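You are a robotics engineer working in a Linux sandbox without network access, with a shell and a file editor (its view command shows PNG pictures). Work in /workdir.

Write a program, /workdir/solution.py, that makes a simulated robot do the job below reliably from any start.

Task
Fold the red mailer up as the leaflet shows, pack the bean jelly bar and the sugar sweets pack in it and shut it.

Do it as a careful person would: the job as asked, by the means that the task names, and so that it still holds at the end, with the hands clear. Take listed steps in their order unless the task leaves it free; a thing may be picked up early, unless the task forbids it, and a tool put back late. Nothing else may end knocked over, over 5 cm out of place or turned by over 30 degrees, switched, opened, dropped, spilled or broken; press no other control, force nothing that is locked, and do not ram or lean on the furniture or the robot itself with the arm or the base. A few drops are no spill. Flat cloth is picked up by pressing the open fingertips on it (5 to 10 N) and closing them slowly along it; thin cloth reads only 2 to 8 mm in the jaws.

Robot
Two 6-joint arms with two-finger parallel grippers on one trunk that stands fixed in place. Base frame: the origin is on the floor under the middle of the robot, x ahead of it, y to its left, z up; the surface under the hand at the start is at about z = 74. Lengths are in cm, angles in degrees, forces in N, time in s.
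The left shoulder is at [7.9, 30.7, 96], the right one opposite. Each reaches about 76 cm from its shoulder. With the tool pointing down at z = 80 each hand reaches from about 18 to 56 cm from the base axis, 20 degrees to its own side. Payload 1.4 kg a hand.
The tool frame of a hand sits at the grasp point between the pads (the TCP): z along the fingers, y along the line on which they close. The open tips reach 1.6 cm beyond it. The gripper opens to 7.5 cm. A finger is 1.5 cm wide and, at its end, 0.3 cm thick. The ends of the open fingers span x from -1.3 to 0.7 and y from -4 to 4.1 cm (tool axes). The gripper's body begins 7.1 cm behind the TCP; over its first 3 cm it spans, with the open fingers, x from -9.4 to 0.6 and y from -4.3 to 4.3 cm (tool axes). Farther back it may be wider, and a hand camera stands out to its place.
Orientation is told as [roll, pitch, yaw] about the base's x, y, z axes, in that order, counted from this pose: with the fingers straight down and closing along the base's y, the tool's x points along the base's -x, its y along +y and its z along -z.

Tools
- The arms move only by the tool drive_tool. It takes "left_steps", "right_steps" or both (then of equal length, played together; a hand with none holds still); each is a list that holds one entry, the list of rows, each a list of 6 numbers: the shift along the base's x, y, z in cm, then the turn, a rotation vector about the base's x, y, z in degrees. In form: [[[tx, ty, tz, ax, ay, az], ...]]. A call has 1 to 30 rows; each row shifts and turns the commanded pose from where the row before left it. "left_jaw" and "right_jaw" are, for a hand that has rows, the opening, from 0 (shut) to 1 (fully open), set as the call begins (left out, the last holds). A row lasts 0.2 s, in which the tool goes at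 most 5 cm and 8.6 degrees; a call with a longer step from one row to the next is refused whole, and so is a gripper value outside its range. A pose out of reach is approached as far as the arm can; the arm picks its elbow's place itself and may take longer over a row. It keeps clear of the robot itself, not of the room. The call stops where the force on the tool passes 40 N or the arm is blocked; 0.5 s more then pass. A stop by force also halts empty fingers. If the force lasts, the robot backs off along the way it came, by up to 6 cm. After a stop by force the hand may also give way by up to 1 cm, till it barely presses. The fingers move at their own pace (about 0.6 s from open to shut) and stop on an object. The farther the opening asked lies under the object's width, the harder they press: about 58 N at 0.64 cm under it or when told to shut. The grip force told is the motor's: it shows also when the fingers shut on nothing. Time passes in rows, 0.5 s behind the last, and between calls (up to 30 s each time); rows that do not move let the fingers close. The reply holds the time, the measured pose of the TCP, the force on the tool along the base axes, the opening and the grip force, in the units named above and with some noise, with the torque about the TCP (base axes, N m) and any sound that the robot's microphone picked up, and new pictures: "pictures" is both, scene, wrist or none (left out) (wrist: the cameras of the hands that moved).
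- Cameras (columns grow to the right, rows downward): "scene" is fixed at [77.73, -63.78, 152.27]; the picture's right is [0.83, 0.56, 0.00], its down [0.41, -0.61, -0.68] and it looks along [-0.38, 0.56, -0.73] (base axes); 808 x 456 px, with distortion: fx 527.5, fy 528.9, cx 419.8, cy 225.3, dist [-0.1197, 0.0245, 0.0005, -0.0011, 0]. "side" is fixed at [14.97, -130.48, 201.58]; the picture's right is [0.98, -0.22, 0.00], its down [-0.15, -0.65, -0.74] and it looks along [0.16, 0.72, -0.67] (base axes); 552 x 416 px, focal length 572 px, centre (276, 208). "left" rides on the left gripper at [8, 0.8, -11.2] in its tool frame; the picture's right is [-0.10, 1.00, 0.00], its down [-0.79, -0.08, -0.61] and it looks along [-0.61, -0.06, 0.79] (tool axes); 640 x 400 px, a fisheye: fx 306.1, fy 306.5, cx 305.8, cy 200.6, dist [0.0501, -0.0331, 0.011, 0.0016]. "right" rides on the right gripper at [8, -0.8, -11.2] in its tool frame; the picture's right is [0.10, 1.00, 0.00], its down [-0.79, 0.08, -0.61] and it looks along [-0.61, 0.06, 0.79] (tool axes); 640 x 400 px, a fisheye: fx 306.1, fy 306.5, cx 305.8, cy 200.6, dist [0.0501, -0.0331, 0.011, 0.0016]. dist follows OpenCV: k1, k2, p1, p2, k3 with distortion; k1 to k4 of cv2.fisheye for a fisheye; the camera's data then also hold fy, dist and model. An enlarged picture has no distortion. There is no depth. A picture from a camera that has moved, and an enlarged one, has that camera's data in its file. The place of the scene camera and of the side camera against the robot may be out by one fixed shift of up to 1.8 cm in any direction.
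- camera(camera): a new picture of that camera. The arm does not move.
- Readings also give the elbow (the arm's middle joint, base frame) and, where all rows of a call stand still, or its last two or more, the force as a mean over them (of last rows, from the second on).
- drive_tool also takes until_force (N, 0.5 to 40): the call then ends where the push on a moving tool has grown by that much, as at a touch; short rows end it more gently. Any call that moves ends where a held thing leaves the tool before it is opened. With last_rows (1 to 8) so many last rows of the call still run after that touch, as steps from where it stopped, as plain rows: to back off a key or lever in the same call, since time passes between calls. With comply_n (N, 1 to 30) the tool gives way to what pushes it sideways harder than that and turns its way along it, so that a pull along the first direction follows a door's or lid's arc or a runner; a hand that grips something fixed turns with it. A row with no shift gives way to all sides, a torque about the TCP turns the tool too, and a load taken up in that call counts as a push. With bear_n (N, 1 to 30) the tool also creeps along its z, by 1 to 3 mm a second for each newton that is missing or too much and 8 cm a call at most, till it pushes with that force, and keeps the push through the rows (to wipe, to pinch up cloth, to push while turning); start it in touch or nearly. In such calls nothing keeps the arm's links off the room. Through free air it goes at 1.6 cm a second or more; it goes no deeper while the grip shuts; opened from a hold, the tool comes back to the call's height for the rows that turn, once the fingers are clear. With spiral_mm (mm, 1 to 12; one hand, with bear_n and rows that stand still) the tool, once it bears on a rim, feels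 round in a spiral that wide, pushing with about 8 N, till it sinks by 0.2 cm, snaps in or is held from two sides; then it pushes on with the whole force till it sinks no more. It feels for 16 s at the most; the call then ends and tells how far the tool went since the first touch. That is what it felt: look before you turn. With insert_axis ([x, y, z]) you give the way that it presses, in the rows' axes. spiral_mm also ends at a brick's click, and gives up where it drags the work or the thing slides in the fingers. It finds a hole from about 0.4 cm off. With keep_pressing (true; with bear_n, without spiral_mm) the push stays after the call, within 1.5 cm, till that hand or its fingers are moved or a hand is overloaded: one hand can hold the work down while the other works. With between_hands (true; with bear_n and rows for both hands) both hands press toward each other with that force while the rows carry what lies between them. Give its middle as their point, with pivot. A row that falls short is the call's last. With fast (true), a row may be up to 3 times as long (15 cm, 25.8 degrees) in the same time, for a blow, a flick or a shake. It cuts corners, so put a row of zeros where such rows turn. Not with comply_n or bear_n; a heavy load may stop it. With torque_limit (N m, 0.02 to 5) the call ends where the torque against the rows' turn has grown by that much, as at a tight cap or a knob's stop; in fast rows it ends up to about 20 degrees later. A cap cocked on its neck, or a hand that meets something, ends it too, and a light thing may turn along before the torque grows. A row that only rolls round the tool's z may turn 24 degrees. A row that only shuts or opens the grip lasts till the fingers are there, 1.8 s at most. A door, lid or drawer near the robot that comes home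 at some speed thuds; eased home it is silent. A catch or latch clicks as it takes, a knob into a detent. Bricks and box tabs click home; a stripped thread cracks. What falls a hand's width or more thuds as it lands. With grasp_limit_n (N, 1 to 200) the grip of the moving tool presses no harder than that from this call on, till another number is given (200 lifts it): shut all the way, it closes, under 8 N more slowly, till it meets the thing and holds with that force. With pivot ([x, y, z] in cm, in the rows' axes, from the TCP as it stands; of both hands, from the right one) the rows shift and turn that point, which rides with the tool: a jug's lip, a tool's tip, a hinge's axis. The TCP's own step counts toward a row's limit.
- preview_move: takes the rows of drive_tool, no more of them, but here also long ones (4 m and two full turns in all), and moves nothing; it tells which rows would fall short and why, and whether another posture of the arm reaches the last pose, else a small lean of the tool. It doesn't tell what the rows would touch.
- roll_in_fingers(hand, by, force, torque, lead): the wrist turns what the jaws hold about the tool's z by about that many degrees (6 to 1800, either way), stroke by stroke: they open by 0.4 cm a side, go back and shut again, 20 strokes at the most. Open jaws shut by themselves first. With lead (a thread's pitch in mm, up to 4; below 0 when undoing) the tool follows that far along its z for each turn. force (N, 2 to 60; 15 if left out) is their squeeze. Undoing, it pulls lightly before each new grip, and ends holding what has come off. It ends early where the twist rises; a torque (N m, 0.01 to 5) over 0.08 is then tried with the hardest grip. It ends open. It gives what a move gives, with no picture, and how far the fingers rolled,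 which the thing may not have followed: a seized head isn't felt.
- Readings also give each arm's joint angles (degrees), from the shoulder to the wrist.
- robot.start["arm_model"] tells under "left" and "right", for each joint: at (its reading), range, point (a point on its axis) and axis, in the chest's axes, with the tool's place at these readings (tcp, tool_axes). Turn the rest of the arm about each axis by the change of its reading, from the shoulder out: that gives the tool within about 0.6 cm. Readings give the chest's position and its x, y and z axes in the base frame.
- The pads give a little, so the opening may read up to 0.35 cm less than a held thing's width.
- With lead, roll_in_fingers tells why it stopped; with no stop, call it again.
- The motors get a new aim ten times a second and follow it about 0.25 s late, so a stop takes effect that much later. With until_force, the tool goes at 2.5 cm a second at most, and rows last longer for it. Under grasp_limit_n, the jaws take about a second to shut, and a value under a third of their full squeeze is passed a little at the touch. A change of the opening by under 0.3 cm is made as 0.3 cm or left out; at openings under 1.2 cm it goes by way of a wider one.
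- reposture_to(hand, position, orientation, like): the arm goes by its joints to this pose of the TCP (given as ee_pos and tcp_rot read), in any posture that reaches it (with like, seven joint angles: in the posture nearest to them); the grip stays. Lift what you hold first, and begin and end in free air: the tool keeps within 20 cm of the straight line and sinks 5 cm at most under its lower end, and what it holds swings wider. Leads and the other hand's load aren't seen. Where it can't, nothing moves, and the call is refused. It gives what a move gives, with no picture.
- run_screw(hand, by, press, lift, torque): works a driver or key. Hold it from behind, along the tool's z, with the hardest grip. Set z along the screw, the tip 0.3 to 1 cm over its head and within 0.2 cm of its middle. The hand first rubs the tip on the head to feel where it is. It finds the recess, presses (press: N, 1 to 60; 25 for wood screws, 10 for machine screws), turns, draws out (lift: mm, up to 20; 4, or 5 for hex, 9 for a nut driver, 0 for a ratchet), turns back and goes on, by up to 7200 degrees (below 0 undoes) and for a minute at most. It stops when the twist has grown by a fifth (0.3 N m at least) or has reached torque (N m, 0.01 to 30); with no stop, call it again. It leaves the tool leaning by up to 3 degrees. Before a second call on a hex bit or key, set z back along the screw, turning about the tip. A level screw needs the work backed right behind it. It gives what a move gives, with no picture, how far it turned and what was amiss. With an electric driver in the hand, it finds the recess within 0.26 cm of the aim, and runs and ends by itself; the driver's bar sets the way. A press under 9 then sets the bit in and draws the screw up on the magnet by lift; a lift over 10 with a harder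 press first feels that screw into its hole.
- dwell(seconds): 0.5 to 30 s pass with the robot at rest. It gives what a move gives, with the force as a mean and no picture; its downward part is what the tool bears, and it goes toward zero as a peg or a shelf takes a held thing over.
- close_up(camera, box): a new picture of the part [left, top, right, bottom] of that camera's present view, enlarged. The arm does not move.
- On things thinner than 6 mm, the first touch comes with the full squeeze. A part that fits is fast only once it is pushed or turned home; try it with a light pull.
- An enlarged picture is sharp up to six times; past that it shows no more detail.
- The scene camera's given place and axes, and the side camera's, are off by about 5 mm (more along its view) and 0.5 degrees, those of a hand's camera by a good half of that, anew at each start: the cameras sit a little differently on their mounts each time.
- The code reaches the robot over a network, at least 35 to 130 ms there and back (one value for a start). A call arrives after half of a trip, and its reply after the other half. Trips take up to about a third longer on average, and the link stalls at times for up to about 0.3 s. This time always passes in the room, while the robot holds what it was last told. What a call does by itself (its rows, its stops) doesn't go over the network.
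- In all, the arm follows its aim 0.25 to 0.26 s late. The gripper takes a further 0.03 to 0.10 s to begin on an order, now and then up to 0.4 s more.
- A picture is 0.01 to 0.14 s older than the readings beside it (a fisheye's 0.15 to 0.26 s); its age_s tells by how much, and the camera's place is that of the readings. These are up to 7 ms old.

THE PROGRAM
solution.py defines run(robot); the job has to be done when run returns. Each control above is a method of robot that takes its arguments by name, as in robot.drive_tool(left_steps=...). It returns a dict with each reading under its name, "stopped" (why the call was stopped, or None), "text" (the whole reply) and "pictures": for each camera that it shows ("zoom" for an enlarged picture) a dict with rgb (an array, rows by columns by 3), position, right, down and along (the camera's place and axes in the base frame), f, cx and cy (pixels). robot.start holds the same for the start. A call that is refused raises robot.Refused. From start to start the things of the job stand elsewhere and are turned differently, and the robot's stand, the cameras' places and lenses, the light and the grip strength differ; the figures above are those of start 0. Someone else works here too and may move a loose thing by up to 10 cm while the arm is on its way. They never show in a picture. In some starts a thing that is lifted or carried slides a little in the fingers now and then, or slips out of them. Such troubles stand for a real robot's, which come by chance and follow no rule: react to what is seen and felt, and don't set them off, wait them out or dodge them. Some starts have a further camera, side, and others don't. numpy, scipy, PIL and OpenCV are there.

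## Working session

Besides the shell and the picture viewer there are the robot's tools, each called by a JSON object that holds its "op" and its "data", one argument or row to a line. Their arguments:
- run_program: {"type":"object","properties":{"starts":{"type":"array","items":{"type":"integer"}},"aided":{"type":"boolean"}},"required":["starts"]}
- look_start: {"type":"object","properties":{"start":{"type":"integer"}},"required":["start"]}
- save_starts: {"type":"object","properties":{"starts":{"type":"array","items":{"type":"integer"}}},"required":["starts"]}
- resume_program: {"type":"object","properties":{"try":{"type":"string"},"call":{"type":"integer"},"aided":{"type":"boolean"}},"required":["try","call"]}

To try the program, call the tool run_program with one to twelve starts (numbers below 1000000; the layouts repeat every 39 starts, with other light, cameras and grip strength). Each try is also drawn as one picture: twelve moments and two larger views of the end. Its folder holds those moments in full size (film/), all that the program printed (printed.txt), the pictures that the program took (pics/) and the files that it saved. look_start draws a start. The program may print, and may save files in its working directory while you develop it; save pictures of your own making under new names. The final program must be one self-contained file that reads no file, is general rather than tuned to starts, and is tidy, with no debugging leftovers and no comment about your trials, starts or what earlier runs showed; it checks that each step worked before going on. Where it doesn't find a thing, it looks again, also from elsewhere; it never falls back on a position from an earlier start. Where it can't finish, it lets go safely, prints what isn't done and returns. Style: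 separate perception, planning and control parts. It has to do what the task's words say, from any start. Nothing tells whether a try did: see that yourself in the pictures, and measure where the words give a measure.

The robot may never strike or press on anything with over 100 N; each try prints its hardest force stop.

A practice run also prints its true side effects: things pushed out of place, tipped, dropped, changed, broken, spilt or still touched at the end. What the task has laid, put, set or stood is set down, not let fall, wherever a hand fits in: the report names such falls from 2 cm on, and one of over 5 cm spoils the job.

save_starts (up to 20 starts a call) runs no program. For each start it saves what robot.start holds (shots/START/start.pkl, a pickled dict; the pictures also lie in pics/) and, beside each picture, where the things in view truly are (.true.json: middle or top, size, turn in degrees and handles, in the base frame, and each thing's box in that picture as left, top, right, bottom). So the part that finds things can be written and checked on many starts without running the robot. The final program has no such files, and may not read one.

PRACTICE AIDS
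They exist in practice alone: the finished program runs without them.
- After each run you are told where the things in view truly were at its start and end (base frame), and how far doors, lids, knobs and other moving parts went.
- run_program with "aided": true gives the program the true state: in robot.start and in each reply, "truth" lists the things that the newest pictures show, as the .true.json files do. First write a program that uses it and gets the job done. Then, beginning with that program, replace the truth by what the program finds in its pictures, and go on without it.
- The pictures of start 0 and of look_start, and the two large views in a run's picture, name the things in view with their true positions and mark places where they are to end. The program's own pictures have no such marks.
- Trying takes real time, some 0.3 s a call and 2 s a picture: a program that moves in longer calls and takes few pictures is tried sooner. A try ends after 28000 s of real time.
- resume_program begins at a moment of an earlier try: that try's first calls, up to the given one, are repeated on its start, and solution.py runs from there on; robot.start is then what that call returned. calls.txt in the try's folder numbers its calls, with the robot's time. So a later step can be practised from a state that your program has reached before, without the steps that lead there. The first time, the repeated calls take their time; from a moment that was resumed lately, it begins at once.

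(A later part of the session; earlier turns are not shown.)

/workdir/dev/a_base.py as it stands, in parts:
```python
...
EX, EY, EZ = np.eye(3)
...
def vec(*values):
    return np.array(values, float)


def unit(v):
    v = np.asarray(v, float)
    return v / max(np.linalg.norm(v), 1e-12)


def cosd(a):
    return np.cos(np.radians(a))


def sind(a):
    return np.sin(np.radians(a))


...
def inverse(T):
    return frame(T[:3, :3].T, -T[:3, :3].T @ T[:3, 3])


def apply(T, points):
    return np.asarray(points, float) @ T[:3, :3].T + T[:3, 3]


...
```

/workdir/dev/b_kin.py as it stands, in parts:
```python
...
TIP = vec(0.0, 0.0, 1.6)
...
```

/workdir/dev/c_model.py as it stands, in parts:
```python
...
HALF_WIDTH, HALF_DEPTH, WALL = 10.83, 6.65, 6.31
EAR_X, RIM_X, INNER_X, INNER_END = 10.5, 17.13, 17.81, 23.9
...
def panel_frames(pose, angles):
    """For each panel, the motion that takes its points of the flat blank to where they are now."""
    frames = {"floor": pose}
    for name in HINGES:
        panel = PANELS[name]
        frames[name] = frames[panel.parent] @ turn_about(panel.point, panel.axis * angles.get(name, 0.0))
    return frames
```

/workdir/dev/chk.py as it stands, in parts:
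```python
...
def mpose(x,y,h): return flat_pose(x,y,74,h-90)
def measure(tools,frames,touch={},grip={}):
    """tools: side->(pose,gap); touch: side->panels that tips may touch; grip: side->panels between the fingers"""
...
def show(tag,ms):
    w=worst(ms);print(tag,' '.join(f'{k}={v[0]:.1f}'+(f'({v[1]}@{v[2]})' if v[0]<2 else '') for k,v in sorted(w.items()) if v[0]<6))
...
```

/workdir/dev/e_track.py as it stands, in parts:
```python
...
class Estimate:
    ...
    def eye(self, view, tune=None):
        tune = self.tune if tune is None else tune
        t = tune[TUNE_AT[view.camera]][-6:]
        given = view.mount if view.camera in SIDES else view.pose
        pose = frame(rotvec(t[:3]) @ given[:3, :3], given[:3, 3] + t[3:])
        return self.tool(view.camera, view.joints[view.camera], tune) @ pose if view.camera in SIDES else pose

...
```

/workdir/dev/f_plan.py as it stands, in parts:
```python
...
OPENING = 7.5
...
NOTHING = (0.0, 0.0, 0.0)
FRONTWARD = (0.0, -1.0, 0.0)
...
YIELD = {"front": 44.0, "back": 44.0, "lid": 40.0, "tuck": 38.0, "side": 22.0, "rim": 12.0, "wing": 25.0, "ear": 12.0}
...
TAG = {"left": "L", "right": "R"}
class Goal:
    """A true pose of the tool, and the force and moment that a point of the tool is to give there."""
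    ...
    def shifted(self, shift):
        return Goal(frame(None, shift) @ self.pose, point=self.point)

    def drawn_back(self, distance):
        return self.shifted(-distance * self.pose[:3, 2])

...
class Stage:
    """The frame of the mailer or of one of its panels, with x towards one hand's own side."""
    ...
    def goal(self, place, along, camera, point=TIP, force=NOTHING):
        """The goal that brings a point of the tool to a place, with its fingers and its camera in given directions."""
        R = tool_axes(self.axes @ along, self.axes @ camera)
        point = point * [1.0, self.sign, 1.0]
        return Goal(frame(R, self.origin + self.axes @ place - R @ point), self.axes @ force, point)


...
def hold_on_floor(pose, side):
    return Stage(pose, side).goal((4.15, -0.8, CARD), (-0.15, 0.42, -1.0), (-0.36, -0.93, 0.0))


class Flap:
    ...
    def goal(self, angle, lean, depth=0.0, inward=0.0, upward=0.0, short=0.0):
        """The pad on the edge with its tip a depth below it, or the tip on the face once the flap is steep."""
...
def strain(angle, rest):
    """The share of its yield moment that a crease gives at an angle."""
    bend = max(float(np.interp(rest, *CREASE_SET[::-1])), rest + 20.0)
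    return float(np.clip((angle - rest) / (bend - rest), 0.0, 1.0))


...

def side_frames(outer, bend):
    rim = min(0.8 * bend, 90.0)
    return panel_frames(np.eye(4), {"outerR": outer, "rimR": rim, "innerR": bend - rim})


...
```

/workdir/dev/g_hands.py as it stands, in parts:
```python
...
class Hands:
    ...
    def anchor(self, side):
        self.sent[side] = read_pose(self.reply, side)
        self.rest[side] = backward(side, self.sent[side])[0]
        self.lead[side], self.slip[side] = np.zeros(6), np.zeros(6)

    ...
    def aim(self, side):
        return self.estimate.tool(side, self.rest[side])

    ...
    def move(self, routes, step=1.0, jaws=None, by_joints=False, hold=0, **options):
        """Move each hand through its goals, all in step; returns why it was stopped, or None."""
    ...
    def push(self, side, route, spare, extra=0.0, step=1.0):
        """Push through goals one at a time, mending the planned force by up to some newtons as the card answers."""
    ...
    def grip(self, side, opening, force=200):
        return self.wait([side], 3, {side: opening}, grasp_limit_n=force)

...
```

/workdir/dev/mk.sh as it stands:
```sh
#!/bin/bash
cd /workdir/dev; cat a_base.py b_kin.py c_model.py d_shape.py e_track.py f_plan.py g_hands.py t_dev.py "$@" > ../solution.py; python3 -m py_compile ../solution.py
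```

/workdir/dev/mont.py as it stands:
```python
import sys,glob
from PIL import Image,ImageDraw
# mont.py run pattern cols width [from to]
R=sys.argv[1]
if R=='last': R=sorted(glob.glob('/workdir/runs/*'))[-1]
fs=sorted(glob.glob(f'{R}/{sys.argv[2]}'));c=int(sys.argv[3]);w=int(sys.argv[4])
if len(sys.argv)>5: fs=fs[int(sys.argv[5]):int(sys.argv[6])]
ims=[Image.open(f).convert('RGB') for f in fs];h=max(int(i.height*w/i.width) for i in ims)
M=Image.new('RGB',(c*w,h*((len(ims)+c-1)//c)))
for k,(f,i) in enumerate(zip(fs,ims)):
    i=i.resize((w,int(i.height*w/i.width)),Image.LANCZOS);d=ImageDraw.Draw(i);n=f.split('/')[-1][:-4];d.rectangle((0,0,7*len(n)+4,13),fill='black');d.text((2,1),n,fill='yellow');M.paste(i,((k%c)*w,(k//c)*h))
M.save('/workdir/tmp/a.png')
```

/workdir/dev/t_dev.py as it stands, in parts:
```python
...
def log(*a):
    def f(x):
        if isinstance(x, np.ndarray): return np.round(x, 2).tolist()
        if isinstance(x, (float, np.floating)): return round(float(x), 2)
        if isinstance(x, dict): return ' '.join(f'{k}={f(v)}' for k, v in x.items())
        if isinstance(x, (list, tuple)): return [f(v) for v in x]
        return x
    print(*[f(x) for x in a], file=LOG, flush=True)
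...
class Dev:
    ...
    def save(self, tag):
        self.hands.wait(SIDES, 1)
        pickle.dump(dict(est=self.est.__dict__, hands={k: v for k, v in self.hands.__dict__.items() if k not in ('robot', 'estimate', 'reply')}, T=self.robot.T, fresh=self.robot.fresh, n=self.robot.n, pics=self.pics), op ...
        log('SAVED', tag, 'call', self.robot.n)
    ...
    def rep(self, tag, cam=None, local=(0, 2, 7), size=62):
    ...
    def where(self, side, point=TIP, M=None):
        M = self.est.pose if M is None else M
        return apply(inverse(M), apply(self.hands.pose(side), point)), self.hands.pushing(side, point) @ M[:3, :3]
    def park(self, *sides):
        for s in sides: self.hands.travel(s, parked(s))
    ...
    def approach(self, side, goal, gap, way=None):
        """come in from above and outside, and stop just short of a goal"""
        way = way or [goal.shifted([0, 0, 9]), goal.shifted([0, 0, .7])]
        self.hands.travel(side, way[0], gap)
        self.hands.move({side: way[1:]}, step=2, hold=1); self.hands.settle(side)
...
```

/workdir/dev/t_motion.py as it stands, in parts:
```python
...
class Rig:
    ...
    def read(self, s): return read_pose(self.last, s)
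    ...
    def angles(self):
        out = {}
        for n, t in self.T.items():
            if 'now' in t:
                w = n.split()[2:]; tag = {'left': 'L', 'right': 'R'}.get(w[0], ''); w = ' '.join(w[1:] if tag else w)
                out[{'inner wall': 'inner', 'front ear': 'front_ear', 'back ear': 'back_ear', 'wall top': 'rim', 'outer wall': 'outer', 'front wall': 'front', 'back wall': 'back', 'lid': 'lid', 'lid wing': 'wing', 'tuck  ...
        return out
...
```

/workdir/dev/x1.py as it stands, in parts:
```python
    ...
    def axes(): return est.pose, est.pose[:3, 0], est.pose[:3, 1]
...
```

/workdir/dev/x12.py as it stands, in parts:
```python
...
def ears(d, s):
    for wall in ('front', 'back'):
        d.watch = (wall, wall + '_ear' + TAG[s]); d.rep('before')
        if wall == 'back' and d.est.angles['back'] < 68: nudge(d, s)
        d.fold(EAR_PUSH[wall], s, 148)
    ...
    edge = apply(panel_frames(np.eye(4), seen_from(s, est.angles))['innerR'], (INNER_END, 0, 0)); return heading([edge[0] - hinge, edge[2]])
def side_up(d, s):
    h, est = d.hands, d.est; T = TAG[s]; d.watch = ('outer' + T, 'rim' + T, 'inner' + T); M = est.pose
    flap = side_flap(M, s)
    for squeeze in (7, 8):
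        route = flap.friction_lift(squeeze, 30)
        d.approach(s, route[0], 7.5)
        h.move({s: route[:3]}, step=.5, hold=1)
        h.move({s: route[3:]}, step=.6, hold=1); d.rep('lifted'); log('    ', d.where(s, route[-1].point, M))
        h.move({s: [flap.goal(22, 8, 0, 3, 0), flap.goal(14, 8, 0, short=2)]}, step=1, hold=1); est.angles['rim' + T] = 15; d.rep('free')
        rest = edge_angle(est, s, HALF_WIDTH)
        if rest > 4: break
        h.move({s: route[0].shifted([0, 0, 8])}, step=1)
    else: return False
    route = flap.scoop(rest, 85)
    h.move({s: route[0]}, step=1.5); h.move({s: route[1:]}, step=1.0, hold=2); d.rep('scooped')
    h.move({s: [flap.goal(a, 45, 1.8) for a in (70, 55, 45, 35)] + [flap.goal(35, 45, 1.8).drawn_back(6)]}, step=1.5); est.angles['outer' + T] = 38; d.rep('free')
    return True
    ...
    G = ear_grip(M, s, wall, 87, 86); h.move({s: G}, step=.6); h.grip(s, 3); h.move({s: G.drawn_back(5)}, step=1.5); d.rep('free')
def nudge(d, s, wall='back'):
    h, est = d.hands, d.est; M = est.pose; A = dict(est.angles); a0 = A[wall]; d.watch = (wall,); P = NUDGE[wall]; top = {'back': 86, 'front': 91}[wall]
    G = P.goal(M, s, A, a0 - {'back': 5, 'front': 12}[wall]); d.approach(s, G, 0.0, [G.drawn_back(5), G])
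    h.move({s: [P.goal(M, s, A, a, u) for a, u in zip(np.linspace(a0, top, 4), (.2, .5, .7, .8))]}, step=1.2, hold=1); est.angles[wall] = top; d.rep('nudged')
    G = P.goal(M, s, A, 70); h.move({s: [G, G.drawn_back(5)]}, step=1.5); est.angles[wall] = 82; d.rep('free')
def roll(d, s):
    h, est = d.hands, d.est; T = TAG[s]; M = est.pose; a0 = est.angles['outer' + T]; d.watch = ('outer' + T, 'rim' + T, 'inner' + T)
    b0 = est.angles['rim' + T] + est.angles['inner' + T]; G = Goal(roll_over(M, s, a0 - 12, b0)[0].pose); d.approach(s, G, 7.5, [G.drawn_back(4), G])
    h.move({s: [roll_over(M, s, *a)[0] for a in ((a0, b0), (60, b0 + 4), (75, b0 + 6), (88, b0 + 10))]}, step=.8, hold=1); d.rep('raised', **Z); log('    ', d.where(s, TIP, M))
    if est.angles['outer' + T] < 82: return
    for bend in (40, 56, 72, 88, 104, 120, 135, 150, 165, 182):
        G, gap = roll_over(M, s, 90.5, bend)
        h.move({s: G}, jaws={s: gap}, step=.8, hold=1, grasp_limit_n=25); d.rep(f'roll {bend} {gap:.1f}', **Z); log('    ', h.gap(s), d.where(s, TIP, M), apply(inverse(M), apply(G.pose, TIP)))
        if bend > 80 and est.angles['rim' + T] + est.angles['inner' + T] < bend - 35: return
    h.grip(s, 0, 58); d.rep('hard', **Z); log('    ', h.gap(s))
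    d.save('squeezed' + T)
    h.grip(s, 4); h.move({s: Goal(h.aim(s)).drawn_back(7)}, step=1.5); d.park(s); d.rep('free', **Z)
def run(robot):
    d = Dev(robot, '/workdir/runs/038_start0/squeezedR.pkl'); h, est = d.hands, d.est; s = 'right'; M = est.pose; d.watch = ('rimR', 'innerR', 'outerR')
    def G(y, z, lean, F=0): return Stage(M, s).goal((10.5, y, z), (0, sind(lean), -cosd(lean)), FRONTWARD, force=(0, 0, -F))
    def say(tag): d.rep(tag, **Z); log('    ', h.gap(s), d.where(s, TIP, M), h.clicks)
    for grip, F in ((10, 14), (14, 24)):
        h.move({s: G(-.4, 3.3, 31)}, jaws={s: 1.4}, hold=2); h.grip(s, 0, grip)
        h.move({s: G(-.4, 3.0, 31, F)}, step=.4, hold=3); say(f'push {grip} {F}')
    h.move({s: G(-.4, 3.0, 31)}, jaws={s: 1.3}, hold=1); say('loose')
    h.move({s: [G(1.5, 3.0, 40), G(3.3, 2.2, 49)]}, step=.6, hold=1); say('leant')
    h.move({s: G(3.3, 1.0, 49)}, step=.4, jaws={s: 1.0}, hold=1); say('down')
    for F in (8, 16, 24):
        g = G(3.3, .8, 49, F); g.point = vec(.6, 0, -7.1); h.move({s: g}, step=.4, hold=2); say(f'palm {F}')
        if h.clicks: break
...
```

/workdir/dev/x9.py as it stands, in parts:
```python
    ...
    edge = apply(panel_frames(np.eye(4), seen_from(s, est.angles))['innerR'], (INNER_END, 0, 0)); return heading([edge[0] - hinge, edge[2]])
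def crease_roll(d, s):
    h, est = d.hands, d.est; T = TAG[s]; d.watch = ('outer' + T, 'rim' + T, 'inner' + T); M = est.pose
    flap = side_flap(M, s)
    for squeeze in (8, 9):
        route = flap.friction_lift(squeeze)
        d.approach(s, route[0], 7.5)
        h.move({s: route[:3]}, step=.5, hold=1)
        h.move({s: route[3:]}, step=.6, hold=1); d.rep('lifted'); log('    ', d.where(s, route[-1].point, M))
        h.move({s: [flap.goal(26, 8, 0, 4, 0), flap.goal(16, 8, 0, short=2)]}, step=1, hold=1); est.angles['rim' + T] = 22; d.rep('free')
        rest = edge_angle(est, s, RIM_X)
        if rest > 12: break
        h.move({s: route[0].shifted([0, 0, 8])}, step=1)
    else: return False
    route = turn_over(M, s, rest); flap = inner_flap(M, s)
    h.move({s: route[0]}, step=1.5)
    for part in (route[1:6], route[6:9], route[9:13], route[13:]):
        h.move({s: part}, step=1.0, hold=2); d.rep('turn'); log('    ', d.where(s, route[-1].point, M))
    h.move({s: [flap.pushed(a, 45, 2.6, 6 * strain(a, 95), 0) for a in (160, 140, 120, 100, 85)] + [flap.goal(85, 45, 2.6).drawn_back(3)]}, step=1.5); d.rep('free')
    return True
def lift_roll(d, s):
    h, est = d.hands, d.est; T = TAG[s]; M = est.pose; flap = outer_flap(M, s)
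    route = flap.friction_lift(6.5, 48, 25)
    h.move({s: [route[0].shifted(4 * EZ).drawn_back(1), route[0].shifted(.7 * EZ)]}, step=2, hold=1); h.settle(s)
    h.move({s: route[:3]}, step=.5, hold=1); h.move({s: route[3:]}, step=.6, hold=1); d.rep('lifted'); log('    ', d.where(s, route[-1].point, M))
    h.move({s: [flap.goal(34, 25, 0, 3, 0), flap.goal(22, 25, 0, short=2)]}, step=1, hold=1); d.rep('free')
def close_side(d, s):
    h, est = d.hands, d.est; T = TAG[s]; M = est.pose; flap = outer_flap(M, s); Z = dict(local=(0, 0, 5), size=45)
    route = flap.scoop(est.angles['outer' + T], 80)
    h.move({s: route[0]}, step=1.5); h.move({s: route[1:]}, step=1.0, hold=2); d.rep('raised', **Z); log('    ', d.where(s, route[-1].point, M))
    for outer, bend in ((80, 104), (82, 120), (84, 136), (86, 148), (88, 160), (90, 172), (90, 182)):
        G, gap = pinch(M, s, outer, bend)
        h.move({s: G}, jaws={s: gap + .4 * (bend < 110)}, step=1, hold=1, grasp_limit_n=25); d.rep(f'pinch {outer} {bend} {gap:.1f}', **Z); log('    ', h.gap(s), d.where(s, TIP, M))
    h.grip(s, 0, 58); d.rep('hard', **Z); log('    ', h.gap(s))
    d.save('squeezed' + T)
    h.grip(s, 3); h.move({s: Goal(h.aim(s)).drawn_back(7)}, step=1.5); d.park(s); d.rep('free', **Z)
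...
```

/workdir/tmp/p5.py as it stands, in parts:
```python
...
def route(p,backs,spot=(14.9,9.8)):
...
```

View /workdir/tmp/a.png

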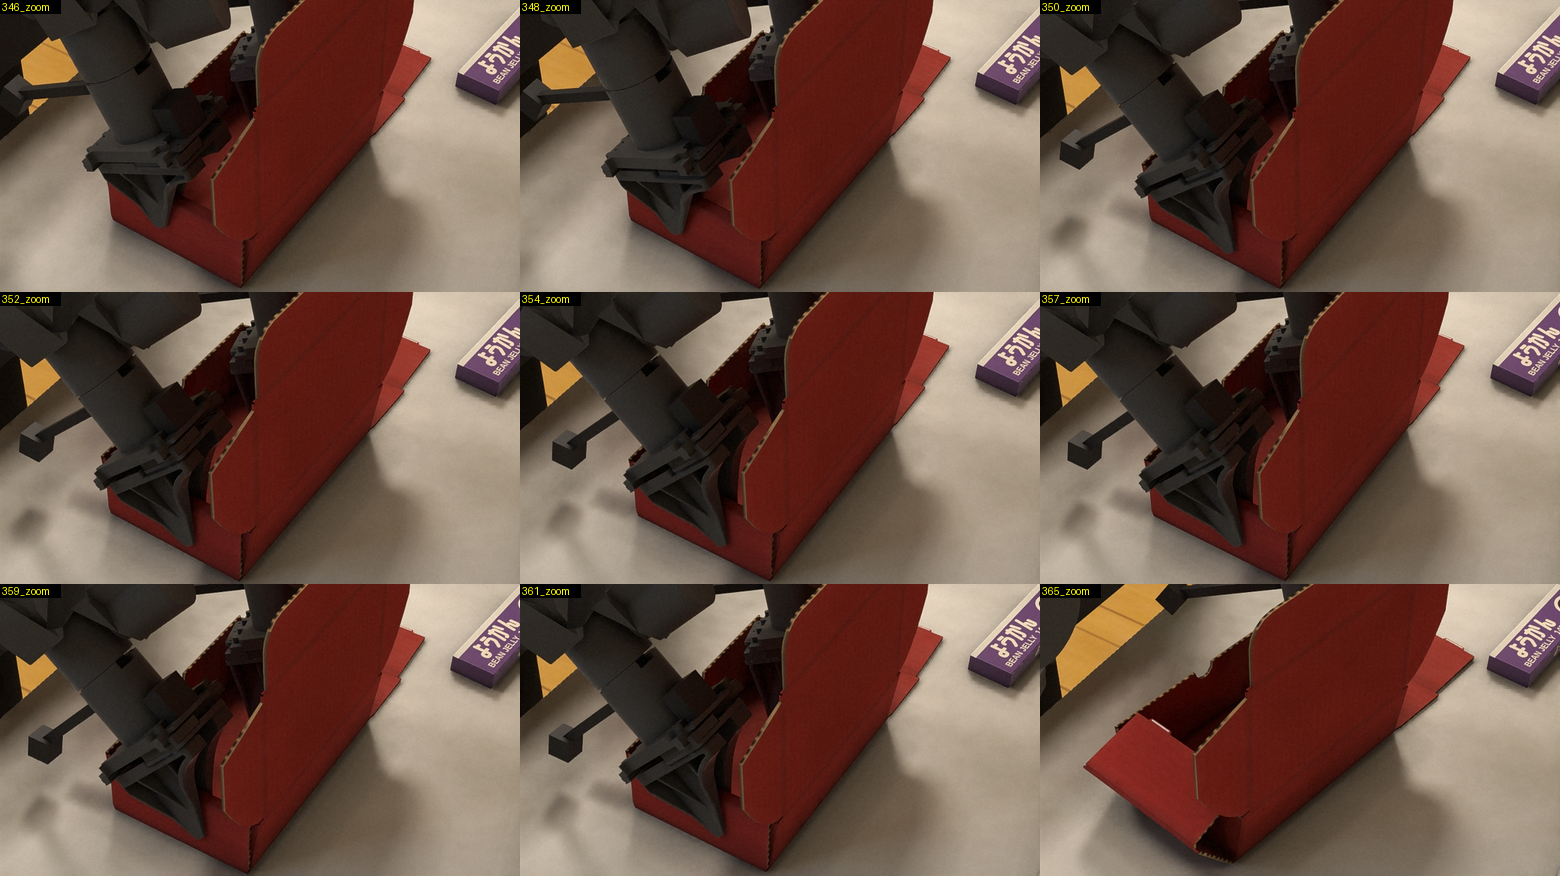

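```bash
cd /workdir; python3 - <<'E'
s=open('dev/f_plan.py').read()
i=s.index('def side_frames')
s=s[:i]+'''def roll_up(pose, side, outer, bend=None, force=NOTHING):
    """One fingertip on the outer wall; with a bend, the other one on the inner wall: the goal and the opening."""
    rim = min(0.95 * (bend or 0.0), 90.0)
    frames = panel_frames(np.eye(4), {"outerR": outer, "rimR": rim, "innerR": (bend or 0.0) - rim})
    spot = apply(frames["outerR"], (HALF_WIDTH + 3.2, -1.0, 0.0))
    span = OPENING * unit(EX - EZ)
    if bend:
        span = spot - apply(frames["innerR"], (INNER_X + 3.4, -1.0, 0.0))
    elif outer < 45.0:
        spot = apply(frames["outerR"], (RIM_X + 0.2, -1.0, 0.0)) - 3.3 * unit(EX + EZ)
    gap = float(np.linalg.norm(span))
    along = vec(span[2], 0.45 * gap, -span[0])
    return Stage(pose, side).goal(spot, along, FRONTWARD, TIP - EY * gap / 2, force), gap
'''
open('dev/f_plan.py','w').write(s)
s=open('dev/x11.py').read(); x9=open('dev/x9.py').read()
s=s[:s.index('def side_up')]+x9[x9.index('def crease_roll'):x9.index('def close_side')]+s[s.index('def nudge'):s.index('def roll(d')]+'''def roll(d, s):
    h, est = d.hands, d.est; T = TAG[s]; M = est.pose; a0 = est.angles['outer' + T]; d.watch = ('outer' + T, 'rim' + T, 'inner' + T)
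    def say(tag, G): d.rep(tag, **Z); log('    ', h.gap(s), d.where(s, G.point, M), apply(inverse(M), apply(G.pose, G.point)), h.clicks)
    G = roll_up(M, s, a0)[0]; out = Stage(M, s).axes[:, 0]; G = G.shifted(1.2 * out); d.approach(s, G, 7.5, [G.drawn_back(7), G])
    def raising(a):
        F = YIELD['side'] * (.15 + .75 * strain(a, a0)) / np.interp(a, (40, 50), (6.3, 3.2)); n = max(a, 45)
        return roll_up(M, s, a, None, F * vec(-sind(n), 0, cosd(n)))[0]
    e = 0
    for part in ((a0, 35, 44), (55, 66, 76), (82, 86, 88)):
        e = h.push(s, [raising(a) for a in part], 3, e); say(f'raised {part[-1]} {e:.1f}', raising(part[-1]))
    d.save('raised' + T)
    for bend in (85, 100, 120, 140, 160, 175, 184):
        G, gap = roll_up(M, s, 89, bend, (-3.5, 0, np.interp(bend, (85, 100, 180), (-1, -3, -1))))
        h.move({s: G}, jaws={s: gap}, step=.8, hold=1, grasp_limit_n=30); say(f'roll {bend} {gap:.1f}', G)
        if est.angles['rim' + T] + est.angles['inner' + T] < bend - 40: return
    d.save('closed' + T)
    h.grip(s, 0, 58); say('hard', G)
    h.grip(s, 2); say('open', G)
    h.move({s: Goal(G.pose)}, jaws={s: 3}); h.move({s: Goal(h.aim(s)).drawn_back(7)}, step=1.5); d.park(s); d.rep('free', **Z); d.save('side' + T)
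def run(robot):
    d = Dev(robot, '/workdir/runs/037_start0/ears.pkl'); s = 'right'
    if not crease_roll(d, s): return
    lift_roll(d, s); nudge(d, s, 'front'); nudge(d, s, 'back'); d.save('upright'); roll(d, s)
'''
s=s.replace("d.rep('turn'); log('    ', d.where(s, route[-1].point, M))","d.rep('turn')")
open('dev/x12.py','w').write(s)
E
cat > tmp/p6.py <<'E'
exec(open('/workdir/dev/chk.py').read())
M=mpose(39,0,0);H=hold_on_floor(M,'left').pose
base=dict(front=84,back=82,lid=8,front_earR=84,front_earL=84,back_earL=90,back_earR=84)
for o,b in ((18,None),(24,None),(44,None),(60,None),(88,None),(89,85),(89,100),(89,120),(89,140),(89,160),(89,180)):
    G,g=roll_up(M,'right',o,b);B=b or 88;r=min(.95*B,90)
    F=panel_frames(M,{**base,'outerR':o,'rimR':r,'innerR':B-r})
    print(g,apply(inverse(M),apply(G.pose,G.point)),apply(inverse(M),apply(G.pose,TIP)),end=' ')
    show((o,b),[measure({'right':(G.pose,g)},F,{'right':['innerR'] if b else []},{'right':['outerR','rimR']+(['innerR','front_earR','back_earR'] if B>130 else [])})])
E
python3 tmp/p6.py; dev/mk.sh x12.py; python3 tmp/dry.py 0 | tail
```

```text
7.499999999999999 [14.72 -1.   -0.32] [12.07 -1.    2.33] (18, None) rcard=0.9(front_earR:1@0) rslack=4.1 rtable=1.8(@0) rtrunk=4.7
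7.499999999999999 [14.49 -1.    0.32] [11.83 -1.    2.97] (24, None) rcard=1.0(innerR:17@0) rslack=4.1 rtable=3.4 rtrunk=4.7
7.499999999999999 [13.26 -1.    2.22] [10.61 -1.    4.87] (44, None) rcard=0.6(innerR:4@0) rslack=4.1 rtable=5.6 rtrunk=4.8
7.499999999999999 [12.54 -1.    2.83] [ 9.89 -1.    5.49] (60, None) rcard=-1.8(innerR:1@0) rslack=4.2 rtrunk=4.9
7.499999999999999 [11.07 -1.    3.32] [ 8.41 -1.    5.97] (88, None) rcard=-1.0(front_earR:13@0) rslack=4.3 rtrunk=5.0
5.53049266907506 [11.01 -1.    3.32] [ 8.96 -1.    5.17] (89, 85) rcard=-1.2(front_earR:13@0) rslack=4.3 rtrunk=4.9
4.935803557589166 [11.01 -1.    3.32] [ 8.95 -1.    4.67] (89, 100) rcard=-1.3(front_earR:13@0) rslack=4.7 rtrunk=4.9
4.099520429056174 [11.01 -1.    3.32] [ 9.12 -1.    4.11] (89, 120) rcard=-1.5(front_earR:13@0) rslack=5.3 rtrunk=5.0
3.1394871167375102 [11.01 -1.    3.32] [ 9.47 -1.    3.64] (89, 140) rcard=3.0 rtrunk=5.0
2.0859833578934226 [11.01 -1.    3.32] [ 9.97 -1.    3.31] (89, 160) rcard=3.0 rtrunk=5.0
0.9771898484941389 [11.01 -1.    3.32] [10.54 -1.    3.18] (89, 180) rcard=3.0 rtrunk=4.8
31 {'rslack': 0.7} ['move:963', 'travel:1027', 'approach:1157', 'nudge:1275']
39 {'rcard': 0.5} ['move:963', 'approach:1158', 'roll:1281', 'run:1300']
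calls 55 rows 277
```

```bash
cd /workdir; python3 - <<'E'
s=open('dev/f_plan.py').read()
s=s.replace('(HALF_WIDTH + 3.2, -1.0, 0.0))','(HALF_WIDTH + np.interp(bend or 0.0, (85.0, 115.0), (5.1, 3.2)), -1.0, 0.0))').replace('- 3.3 * unit(EX + EZ)','- 1.4 * unit(EX + EZ)')
open('dev/f_plan.py','w').write(s)
s=open('dev/x12.py').read()
s=s.replace('(6.3, 3.2)','(6.3, 5.1)').replace('(85, 100, 120, 140, 160, 175, 184)','(85, 100, 115, 135, 155, 172, 184)')
open('dev/x12.py','w').write(s)
E
python3 tmp/p6.py; dev/mk.sh x12.py; python3 tmp/dry.py 0 | tail
```

```text
7.499999999999999 [16.06 -1.    1.02] [13.41 -1.    3.68] (18, None) rcard=0.9(innerR:14@0) rslack=4.0 rtable=4.2 rtrunk=4.7
7.499999999999999 [15.83 -1.    1.66] [13.18 -1.    4.32] (24, None) rcard=0.9(innerR:14@0) rslack=4.1 rtable=5.0 rtrunk=4.7
7.499999999999999 [14.6  -1.    3.56] [11.95 -1.    6.21] (44, None) rcard=0.3(innerR:1@0) rslack=4.1 rtrunk=5.0
7.499999999999999 [13.49 -1.    4.48] [10.84 -1.    7.13] (60, None) rcard=1.1(innerR:0@0) rslack=4.2 rtrunk=5.3
7.499999999999999 [11.13 -1.    5.22] [ 8.48 -1.    7.87] (88, None) rcard=-0.7(front_earR:13@0) rslack=4.3 rtrunk=5.6
4.516829163835997 [11.04 -1.    5.22] [ 8.97 -1.    6.12] (89, 85) rcard=-1.1(front_earR:13@0) rslack=5.4 rtrunk=5.7
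4.501392245239004 [11.03 -1.    4.27] [ 8.95 -1.    5.15] (89, 100) rcard=-1.5(front_earR:13@0) rslack=5.4 rtrunk=5.3
4.099520429056174 [11.01 -1.    3.32] [ 9.12 -1.    4.11] (89, 120) rcard=-1.5(front_earR:13@0) rslack=5.3 rtrunk=5.0
3.1394871167375102 [11.01 -1.    3.32] [ 9.47 -1.    3.64] (89, 140) rcard=3.0 rtrunk=5.0
2.0859833578934226 [11.01 -1.    3.32] [ 9.97 -1.    3.31] (89, 160) rcard=3.0 rtrunk=5.0
0.9771898484941389 [11.01 -1.    3.32] [10.54 -1.    3.18] (89, 180) rcard=3.0 rtrunk=4.8
31 {'rslack': 0.7} ['move:963', 'travel:1027', 'approach:1157', 'nudge:1275']
38 {'rslack': -0.4} ['move:963', 'travel:1027', 'approach:1157', 'roll:1281']
calls 55 rows 288
```

{"op": "resume_program", "data": {
  "try": "037_start0",
  "call": 224,
  "aided": true
}}

```text
start 0: the program crashed; ended at 611 s after 43 calls; force stops 1, the hardest at 44 N; side effects: gift right inner is still touched; gift left inner is still touched; picture: runs/040_start0/film.png
truly, at the start (base frame, cm): red mailer middle [33.7, -12.4, 74.1], turned -80.0 degrees; bean jelly bar middle [48.9, 19.3, 74.9], turned 72.0 degrees; red mailer inside top [34.1, -12.3, 74.3], turned -80.0 degrees; sugar sweets pack middle [55.3, -33.0, 74.9], turned 94.0 degrees; red mailer right inner wall middle [37.3, -33.0, 74.1], turned to 0.0 degrees (shut 90.0, open 0.0); red mailer right front ear middle [26.5, -27.4, 74.1], turned to -0.0 degrees (shut 90.0, open 0.0); red mailer right wall top middle [36.7, -29.6, 74.1], turned to 0.0 degrees (shut 90.0, open 0.0); red mailer right outer wall middle [36.1, -26.2, 74.1], turned to 0.0 degrees (shut 90.0, open 0.0); red mailer left inner wall middle [30.0, 8.2, 74.1], turned to 0.0 degrees (shut 90.0, open 0.0); red mailer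 left wall top middle [30.6, 4.8, 74.1], turned to 0.0 degrees (shut 90.0, open 0.0); red mailer right back ear middle [45.5, -24.0, 74.1], turned to 0.0 degrees (shut 90.0, open 0.0); red mailer left outer wall middle [31.2, 1.4, 74.1], turned to 0.0 degrees (shut 90.0, open 0.0); red mailer left back ear middle [40.9, 2.5, 74.1], turned to 0.0 degrees (shut 90.0, open 0.0); red mailer front wall middle [24.0, -14.1, 74.1], turned to 0.0 degrees (shut 90.0, open 0.0)
truly, at the end (base frame, cm): red mailer middle [32.7, -3.2, 74.1], turned -11.0 degrees; bean jelly bar middle [51.7, 27.9, 74.9], turned 86.0 degrees; red mailer inside top [32.8, -2.8, 74.3], turned -11.0 degrees; sugar sweets pack middle [55.3, -33.0, 74.9], turned 94.0 degrees; red mailer right inner wall middle [36.8, -4.0, 81.2], turned to -1.4 degrees (shut 90.0, open 0.0); red mailer back wall middle [34.5, 6.3, 75.1], turned to 16.8 degrees (shut 90.0, open 0.0); red mailer right wall top middle [39.8, -4.6, 79.7], turned to 32.9 degrees (shut 90.0, open 0.0); red mailer right outer wall middle [41.7, -4.9, 76.8], turned to 121.6 degrees (shut 90.0, open 0.0); red mailer right front ear middle [39.1, -12.4, 77.4], turned to 144.8 degrees (shut 90.0, open 0.0); red mailer front wall middle [31.0, -12.1, 76.2], turned to 40.4 degrees (shut 90.0, open 0.0); red mailer right back ear middle [46.1, 3.2, 77.5], turned to 60.2 degrees (shut 90.0, open 0.0); red mailer left back ear middle [23.1, 7.6, 77.7], turned to 70.3 degrees (shut 90.0, open 0.0); red mailer lid middle [36.3, 15.1, 78.7], turned to 7.8 degrees (shut 90.0, open 0.0); red mailer left front ear middle [20.3, -8.0, 78.3], turned to 75.7 degrees (shut 90.0, open 0.0); red mailer left outer wall middle [19.0, -0.5, 74.2], turned to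 0.2 degrees (shut 90.0, open 0.0); red mailer right lid wing middle [48.1, 12.9, 78.7], turned to 0.1 degrees (shut 90.0, open 0.0)
truly, parts that move: red mailer right inner wall turns from 90 (shut) to 0 (open) degrees: 0 at the start, -12.6 to 14.8 on the way, -1.4 at the end; red mailer right front ear turns from 90 (shut) to 0 (open) degrees: -0 at the start, -0 to 161.3 on the way, 144.8 at the end; red mailer right wall top turns from 90 (shut) to 0 (open) degrees: 0 at the start, -22 to 156.6 on the way, 32.9 at the end; red mailer right outer wall turns from 90 (shut) to 0 (open) degrees: 0 at the start, 0 to 127.7 on the way, 121.6 at the end; red mailer left inner wall turns from 90 (shut) to 0 (open) degrees: 0 at the start, 0 to 0 on the way, 0 at the end; red mailer left wall top turns from 90 (shut) to 0 (open) degrees: 0 at the start, -2.1 to 0 on the way, -2.1 at the end; red mailer right back ear turns from 90 (shut) to 0 (open) degrees: 0 at the start, 0 to 100.6 on the way, 60.2 at the end; red mailer left outer wall turns from 90 (shut) to 0 (open) degrees: 0 at the start, 0 to 8.8 on the way, 0.2 at the end
Traceback (most recent call last):
  File "solution.py", line 1300, in run
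    lift_roll(d, s); nudge(d, s, 'front'); nudge(d, s, 'back'); d.save('upright'); roll(d, s)
                                                                                   ~~~~^^^^^^
  File "solution.py", line 1287, in roll
    e = h.push(s, [raising(a) for a in part], 3, e); say(f'raised {part[-1]} {e:.1f}', raising(part[-1]))
                                                                             ^^^^^^^
TypeError: unsupported format string passed to NoneType.__format__
```

```bash
cd /workdir; cut -c1-200 runs/040_start0/log.txt; N=$(ls runs/040_start0/pics/*zoom.png | wc -l); python3 dev/mont.py last 'pics/*zoom.png' 4 400 $((N-12)) $N
```

```text
[230] lifted: [39.0, -0.5, 74.0, -0.6, 0.0] front=73.5 back=65.9 lid=8.5 front_earR=81.9 back_earR=77.0 outerR=10.9 rimR=42.6 innerR=14.8 front_earL=76.9 back_earL=75.7
     [[19.65, -0.93, 7.33], [-3.69, 0.13, -1.82]]
[232] free: [39.0, -0.5, 74.0, -0.6, 0.0] outerR=0.0 rimR=18.0 innerR=0.6
[235] turn: [39.0, -0.5, 74.0, -0.6, 0.0] outerR=7.8 rimR=47.8 innerR=12.4
[237] turn: [39.0, -0.5, 74.0, -0.6, 0.0] outerR=10.5 rimR=79.9
[239] turn: [39.0, -0.5, 74.0, -0.6, 0.0] back_earR=78.9 outerR=-0.0 rimR=128.9 innerR=10.3
[241] turn: [39.0, -0.5, 74.0, -0.6, 0.0] front_earR=102.0 back_earR=100.6 rimR=156.6 innerR=14.5
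[243] free: [39.0, -0.5, 74.0, -0.6, 0.0] front_earR=81.9 back_earR=77.0 rimR=84.2 innerR=1.5
[249] lifted: [39.0, -0.5, 74.0, -0.7, 0.0] outerR=48.7
     [[14.86, -0.76, 5.03], [-5.14, -0.39, -2.15]]
[251] free: [39.0, -0.5, 74.0, -0.7, 0.0] outerR=21.0
  [252] stops so far: 1, the hardest at 44 N
  [252] stopped in row 12 (left hand): the force on the tool passed its limit at 44 N (the readings are from after the stop); the commanded pose is now the measured one
  [253] stops so far: 2, the hardest at 44 N
  [253] stopped in row 12 (right hand): the arm was blocked; the commanded pose is now the measured one
  [254] stops so far: 3, the hardest at 44 N
  [254] stopped in row 14 (right hand): the arm was blocked; the commanded pose is now the measured one
[255] nudged: [33.0, -1.8, 75.8, 95.7, 14.3] front=65.9 back=15.5 front_earR=110.6 back_earR=53.9 outerR=97.7 rimR=30.0 innerR=-2.6 back_earL=70.3
  [256] stops so far: 3, the hardest at 44 N
[257] free: [32.4, -5.1, 77.3, 86.7, 16.5] front=50.3 front_earR=161.3 back_earR=60.0 outerR=120.7 rimR=5.9 innerR=-12.1 outerL=8.8
  [258] right hand out of reach, approached as far as the arm can: row 5 (row 5: the arm would meet the other arm; short by 1.4 cm and 6.0 degrees)
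  [258] stops so far: 3, the hardest at 44 N
  [259] right hand out of reach, approached as far as the arm can: row 1 (row 1: the arm would meet the other arm; short by 1.9 cm and 5.0 degrees)
  [259] stops so far: 3, the hardest at 44 N
  [260] right hand out of reach, approached as far as the arm can: row 1 (row 1: the arm would meet the other arm; short by 1.2 cm and 4.0 degrees)
  [260] stops so far: 3, the hardest at 44 N
[261] nudged: [32.4, -3.8, 74.2, 90.8, 1.5] front=39.8 front_earR=155.3 outerR=126.5 rimR=-20.4 outerL=3.8
  [262] right hand out of reach, approached as far as the arm can: row 1 (row 1: the arm would meet the other arm; short by 1.2 cm and 6.0 degrees)
  [262] stops so far: 3, the hardest at 44 N
[263] free: [32.4, -3.8, 74.2, 90.7, 1.5] 
  [264] stops so far: 3, the hardest at 44 N
SAVED upright call 264
  [265] right hand out of reach, approached as far as the arm can: row 5 (row 5: joint 4 at its end (1 is at the shoulder); short by 0.5 cm and 6.0 degrees)
  [265] stops so far: 3, the hardest at 44 N
  [266] right hand out of reach, approached as far as the arm can: row 1 (row 1: joint 4 at its end (1 is at the shoulder); short by 1.5 cm and 4.0 degrees)
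  [266] stops so far: 3, the hardest at 44 N
  [267] right hand out of reach, approached as far as the arm can: row 1 (row 1: joint 4 at its end (1 is at the shoulder); short by 0.8 cm and 3.0 degrees)
  [267] stops so far: 3, the hardest at 44 N
```

View /workdir/tmp/a.png

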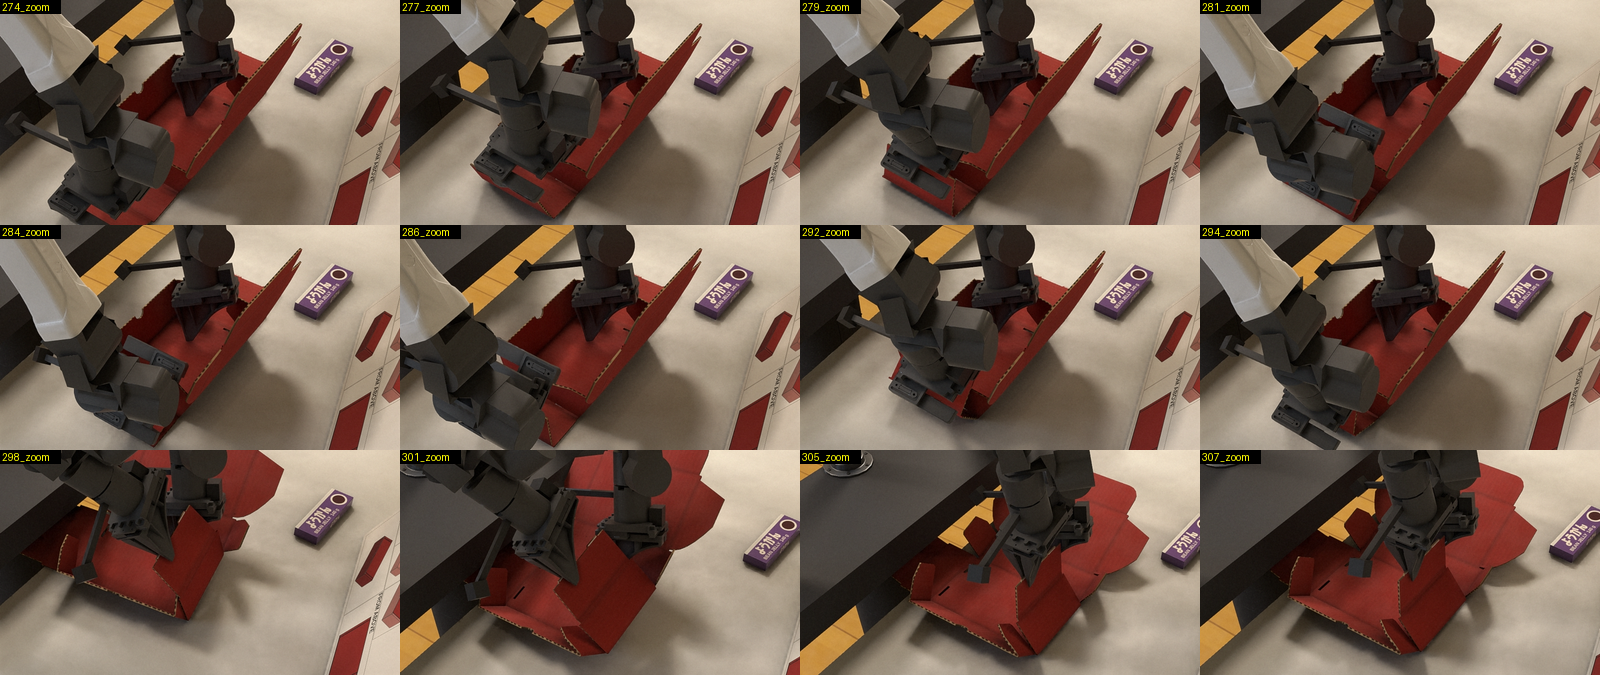

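```bash
cd /workdir; python3 - <<'E'
s=open('dev/x12.py').read()
s=s[:s.index('def run')]+'''def run(robot):
    d = Dev(robot, '/workdir/runs/037_start0/ears.pkl'); s = 'right'; h = d.hands; d.robot.n = 251; h.anchor(s)
    d.est.angles.update(rimR=84.2, innerR=1.5, outerR=21)
    h.move({s: Goal(h.aim(s)).drawn_back(9)}, step=2); d.rep('out')
    nudge(d, s, 'front'); nudge(d, s, 'back'); d.save('upright'); roll(d, s)
'''
s=s.replace("e = h.push(s, [raising(a) for a in part], 3, e); say","e = h.push(s, [raising(a) for a in part], 3, e)\n        if e is None: return\n        say")
open('dev/x12.py','w').write(s)
E
dev/mk.sh x12.py
```

```text
(no output)
```

{"op": "resume_program", "data": {
  "try": "040_start0",
  "call": 251,
  "aided": true
}}

```text
start 0: the program ran to its end; ended at 639 s after 46 calls; force stops 0; side effects: gift is still touched; gift right side is still touched; gift right inner is still touched; picture: runs/041_start0/film.png
truly, at the start (base frame, cm): red mailer middle [33.7, -12.4, 74.1], turned -80.0 degrees; bean jelly bar middle [48.9, 19.3, 74.9], turned 72.0 degrees; red mailer inside top [34.1, -12.3, 74.3], turned -80.0 degrees; sugar sweets pack middle [55.3, -33.0, 74.9], turned 94.0 degrees; red mailer right inner wall middle [37.3, -33.0, 74.1], turned to 0.0 degrees (shut 90.0, open 0.0); red mailer right front ear middle [26.5, -27.4, 74.1], turned to -0.0 degrees (shut 90.0, open 0.0); red mailer right wall top middle [36.7, -29.6, 74.1], turned to 0.0 degrees (shut 90.0, open 0.0); red mailer right outer wall middle [36.1, -26.2, 74.1], turned to 0.0 degrees (shut 90.0, open 0.0); red mailer left inner wall middle [30.0, 8.2, 74.1], turned to 0.0 degrees (shut 90.0, open 0.0); red mailer left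 wall top middle [30.6, 4.8, 74.1], turned to 0.0 degrees (shut 90.0, open 0.0); red mailer right back ear middle [45.5, -24.0, 74.1], turned to 0.0 degrees (shut 90.0, open 0.0); red mailer left outer wall middle [31.2, 1.4, 74.1], turned to 0.0 degrees (shut 90.0, open 0.0); red mailer left back ear middle [40.9, 2.5, 74.1], turned to 0.0 degrees (shut 90.0, open 0.0); red mailer front wall middle [24.0, -14.1, 74.1], turned to 0.0 degrees (shut 90.0, open 0.0)
truly, at the end (base frame, cm): red mailer middle [39.0, -0.5, 74.1], turned -90.0 degrees; bean jelly bar middle [51.7, 27.9, 74.9], turned 86.0 degrees; red mailer inside top [39.4, -0.5, 74.3], turned -90.0 degrees; sugar sweets pack middle [55.3, -33.0, 74.9], turned 94.0 degrees; red mailer right wall top middle [38.9, -10.7, 80.6], turned to 52.3 degrees (shut 90.0, open 0.0); red mailer right inner wall middle [39.0, -7.4, 80.1], turned to 47.8 degrees (shut 90.0, open 0.0); red mailer right front ear middle [34.4, -9.3, 77.5], turned to 122.6 degrees (shut 90.0, open 0.0); red mailer right outer wall middle [38.9, -11.1, 77.3], turned to 93.2 degrees (shut 90.0, open 0.0); red mailer front wall middle [32.0, -0.4, 77.3], turned to 82.9 degrees (shut 90.0, open 0.0); red mailer left front ear middle [35.0, 10.7, 77.5], turned to 76.9 degrees (shut 90.0, open 0.0); red mailer right back ear middle [43.3, -10.1, 77.6], turned to 108.0 degrees (shut 90.0, open 0.0); red mailer left back ear middle [43.4, 10.7, 77.6], turned to 75.6 degrees (shut 90.0, open 0.0); red mailer back wall middle [46.2, -0.5, 77.3], turned to 80.1 degrees (shut 90.0, open 0.0); red mailer left outer wall middle [39.1, 13.5, 74.2], turned to 0.0 degrees (shut 90.0, open 0.0); red mailer right lid wing middle [46.8, -12.6, 87.0],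 turned to 1.3 degrees (shut 90.0, open 0.0); red mailer left wall top middle [39.2, 17.0, 74.2], turned to -0.0 degrees (shut 90.0, open 0.0)
truly, parts that move: red mailer right inner wall turns from 90 (shut) to 0 (open) degrees: 0 at the start, 0 to 47.8 on the way, 47.8 at the end; red mailer right front ear turns from 90 (shut) to 0 (open) degrees: -0 at the start, -0 to 124.7 on the way, 122.6 at the end; red mailer right wall top turns from 90 (shut) to 0 (open) degrees: 0 at the start, 0 to 156.6 on the way, 52.3 at the end; red mailer right outer wall turns from 90 (shut) to 0 (open) degrees: 0 at the start, 0 to 93.6 on the way, 93.2 at the end; red mailer left inner wall turns from 90 (shut) to 0 (open) degrees: 0 at the start, 0 to 0.1 on the way, 0.1 at the end; red mailer left wall top turns from 90 (shut) to 0 (open) degrees: 0 at the start, 0 to 0 on the way, -0 at the end; red mailer right back ear turns from 90 (shut) to 0 (open) degrees: 0 at the start, 0 to 110.2 on the way, 108 at the end; red mailer left outer wall turns from 90 (shut) to 0 (open) degrees: 0 at the start, 0 to 0 on the way, 0 at the end
```

```bash
cd /workdir; cut -c1-200 runs/041_start0/log.txt; N=$(ls runs/041_start0/pics/*zoom.png | wc -l); python3 dev/mont.py last 'pics/*zoom.png' 4 400 $((N-8)) $N
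```

```text
[253] out: [39.0, -0.5, 74.0, -0.7, 0.0] front=73.5 back=64.6 lid=8.5 front_earR=81.9 back_earR=77.0 outerR=21.0 rimR=84.2 innerR=1.5 front_earL=76.9 back_earL=75.7
[259] nudged: [39.0, -0.5, 74.0, -0.7, 0.0] front=89.7
[261] free: [39.0, -0.5, 74.0, -0.8, 0.0] front=84.9
  [262] right hand out of reach, approached as far as the arm can: row 19 (row 19: joint 4 at its end (1 is at the shoulder); short by 0.5 cm and 2.0 degrees)
[267] nudged: [39.0, -0.5, 74.0, -0.6, 0.0] back=87.9 wingR=3.9
[269] free: [39.0, -0.5, 74.0, -0.6, 0.0] back=82.0 wingR=1.3
SAVED upright call 270
  [271] right hand out of reach, approached as far as the arm can: row 11 (row 11: joint 4 at its end (1 is at the shoulder); short by 2.7 cm and 2.0 degrees)
[278] raised 44 -1.2: [39.0, -0.5, 74.0, -0.6, 0.0] back=80.2 outerR=47.9
     7.45 [[14.33, -1.25, 3.76], [-0.03, -0.35, 4.15]] [14.6, -1.0, 3.56] 0
[282] raised 76 -1.4: [39.0, -0.5, 74.0, -0.6, 0.0] front=82.4 back=77.1 front_earR=87.1 back_earR=86.7 outerR=77.2 rimR=80.8
     7.45 [[12.19, -1.34, 5.12], [-1.91, -0.07, 1.43]] [12.19, -1.0, 5.04] 0
[286] raised 88 -1.0: [39.0, -0.5, 74.0, -0.5, 0.0] front_earR=89.5 back_earR=100.3 outerR=87.6 rimR=73.6
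     7.45 [[11.27, -1.36, 5.25], [-2.55, 0.14, 1.26]] [11.13, -1.0, 5.22] 0
SAVED raisedR call 287
[289] roll 85 4.5: [39.0, -0.5, 74.0, -0.5, 0.0] back=78.5 front_earR=121.8 back_earR=108.9 outerR=93.4 rimR=67.8 innerR=8.7
     4.56 [[10.62, -1.35, 5.77], [-3.36, 1.06, -2.74]] [11.04, -1.0, 5.22] 0
[291] roll 100 4.5: [39.0, -0.5, 74.0, -0.5, 0.0] front_earR=124.6 innerR=14.3
     4.59 [[10.59, -1.29, 5.45], [-5.04, 2.48, -9.24]] [11.03, -1.0, 4.27] 0
[293] roll 115 4.3: [39.0, -0.5, 74.0, -0.5, 0.0] innerR=17.6
     4.43 [[10.62, -1.18, 5.09], [-7.28, 4.03, -14.14]] [11.01, -1.0, 3.32] 0
[295] roll 135 3.4: [39.0, -0.5, 74.0, -0.5, 0.0] back=80.0 rimR=55.4 innerR=42.4
     3.67 [[10.44, -1.16, 5.59], [-6.15, 5.11, -17.56]] [11.01, -1.0, 3.32] 0
[297] roll 155 2.4: [39.0, -0.5, 74.0, -0.4, 0.0] front_earR=122.7 rimR=52.3 innerR=47.7
     3.43 [[9.97, -1.15, 6.28], [-3.94, 5.94, -18.84]] [11.01, -1.0, 3.32] 0
```

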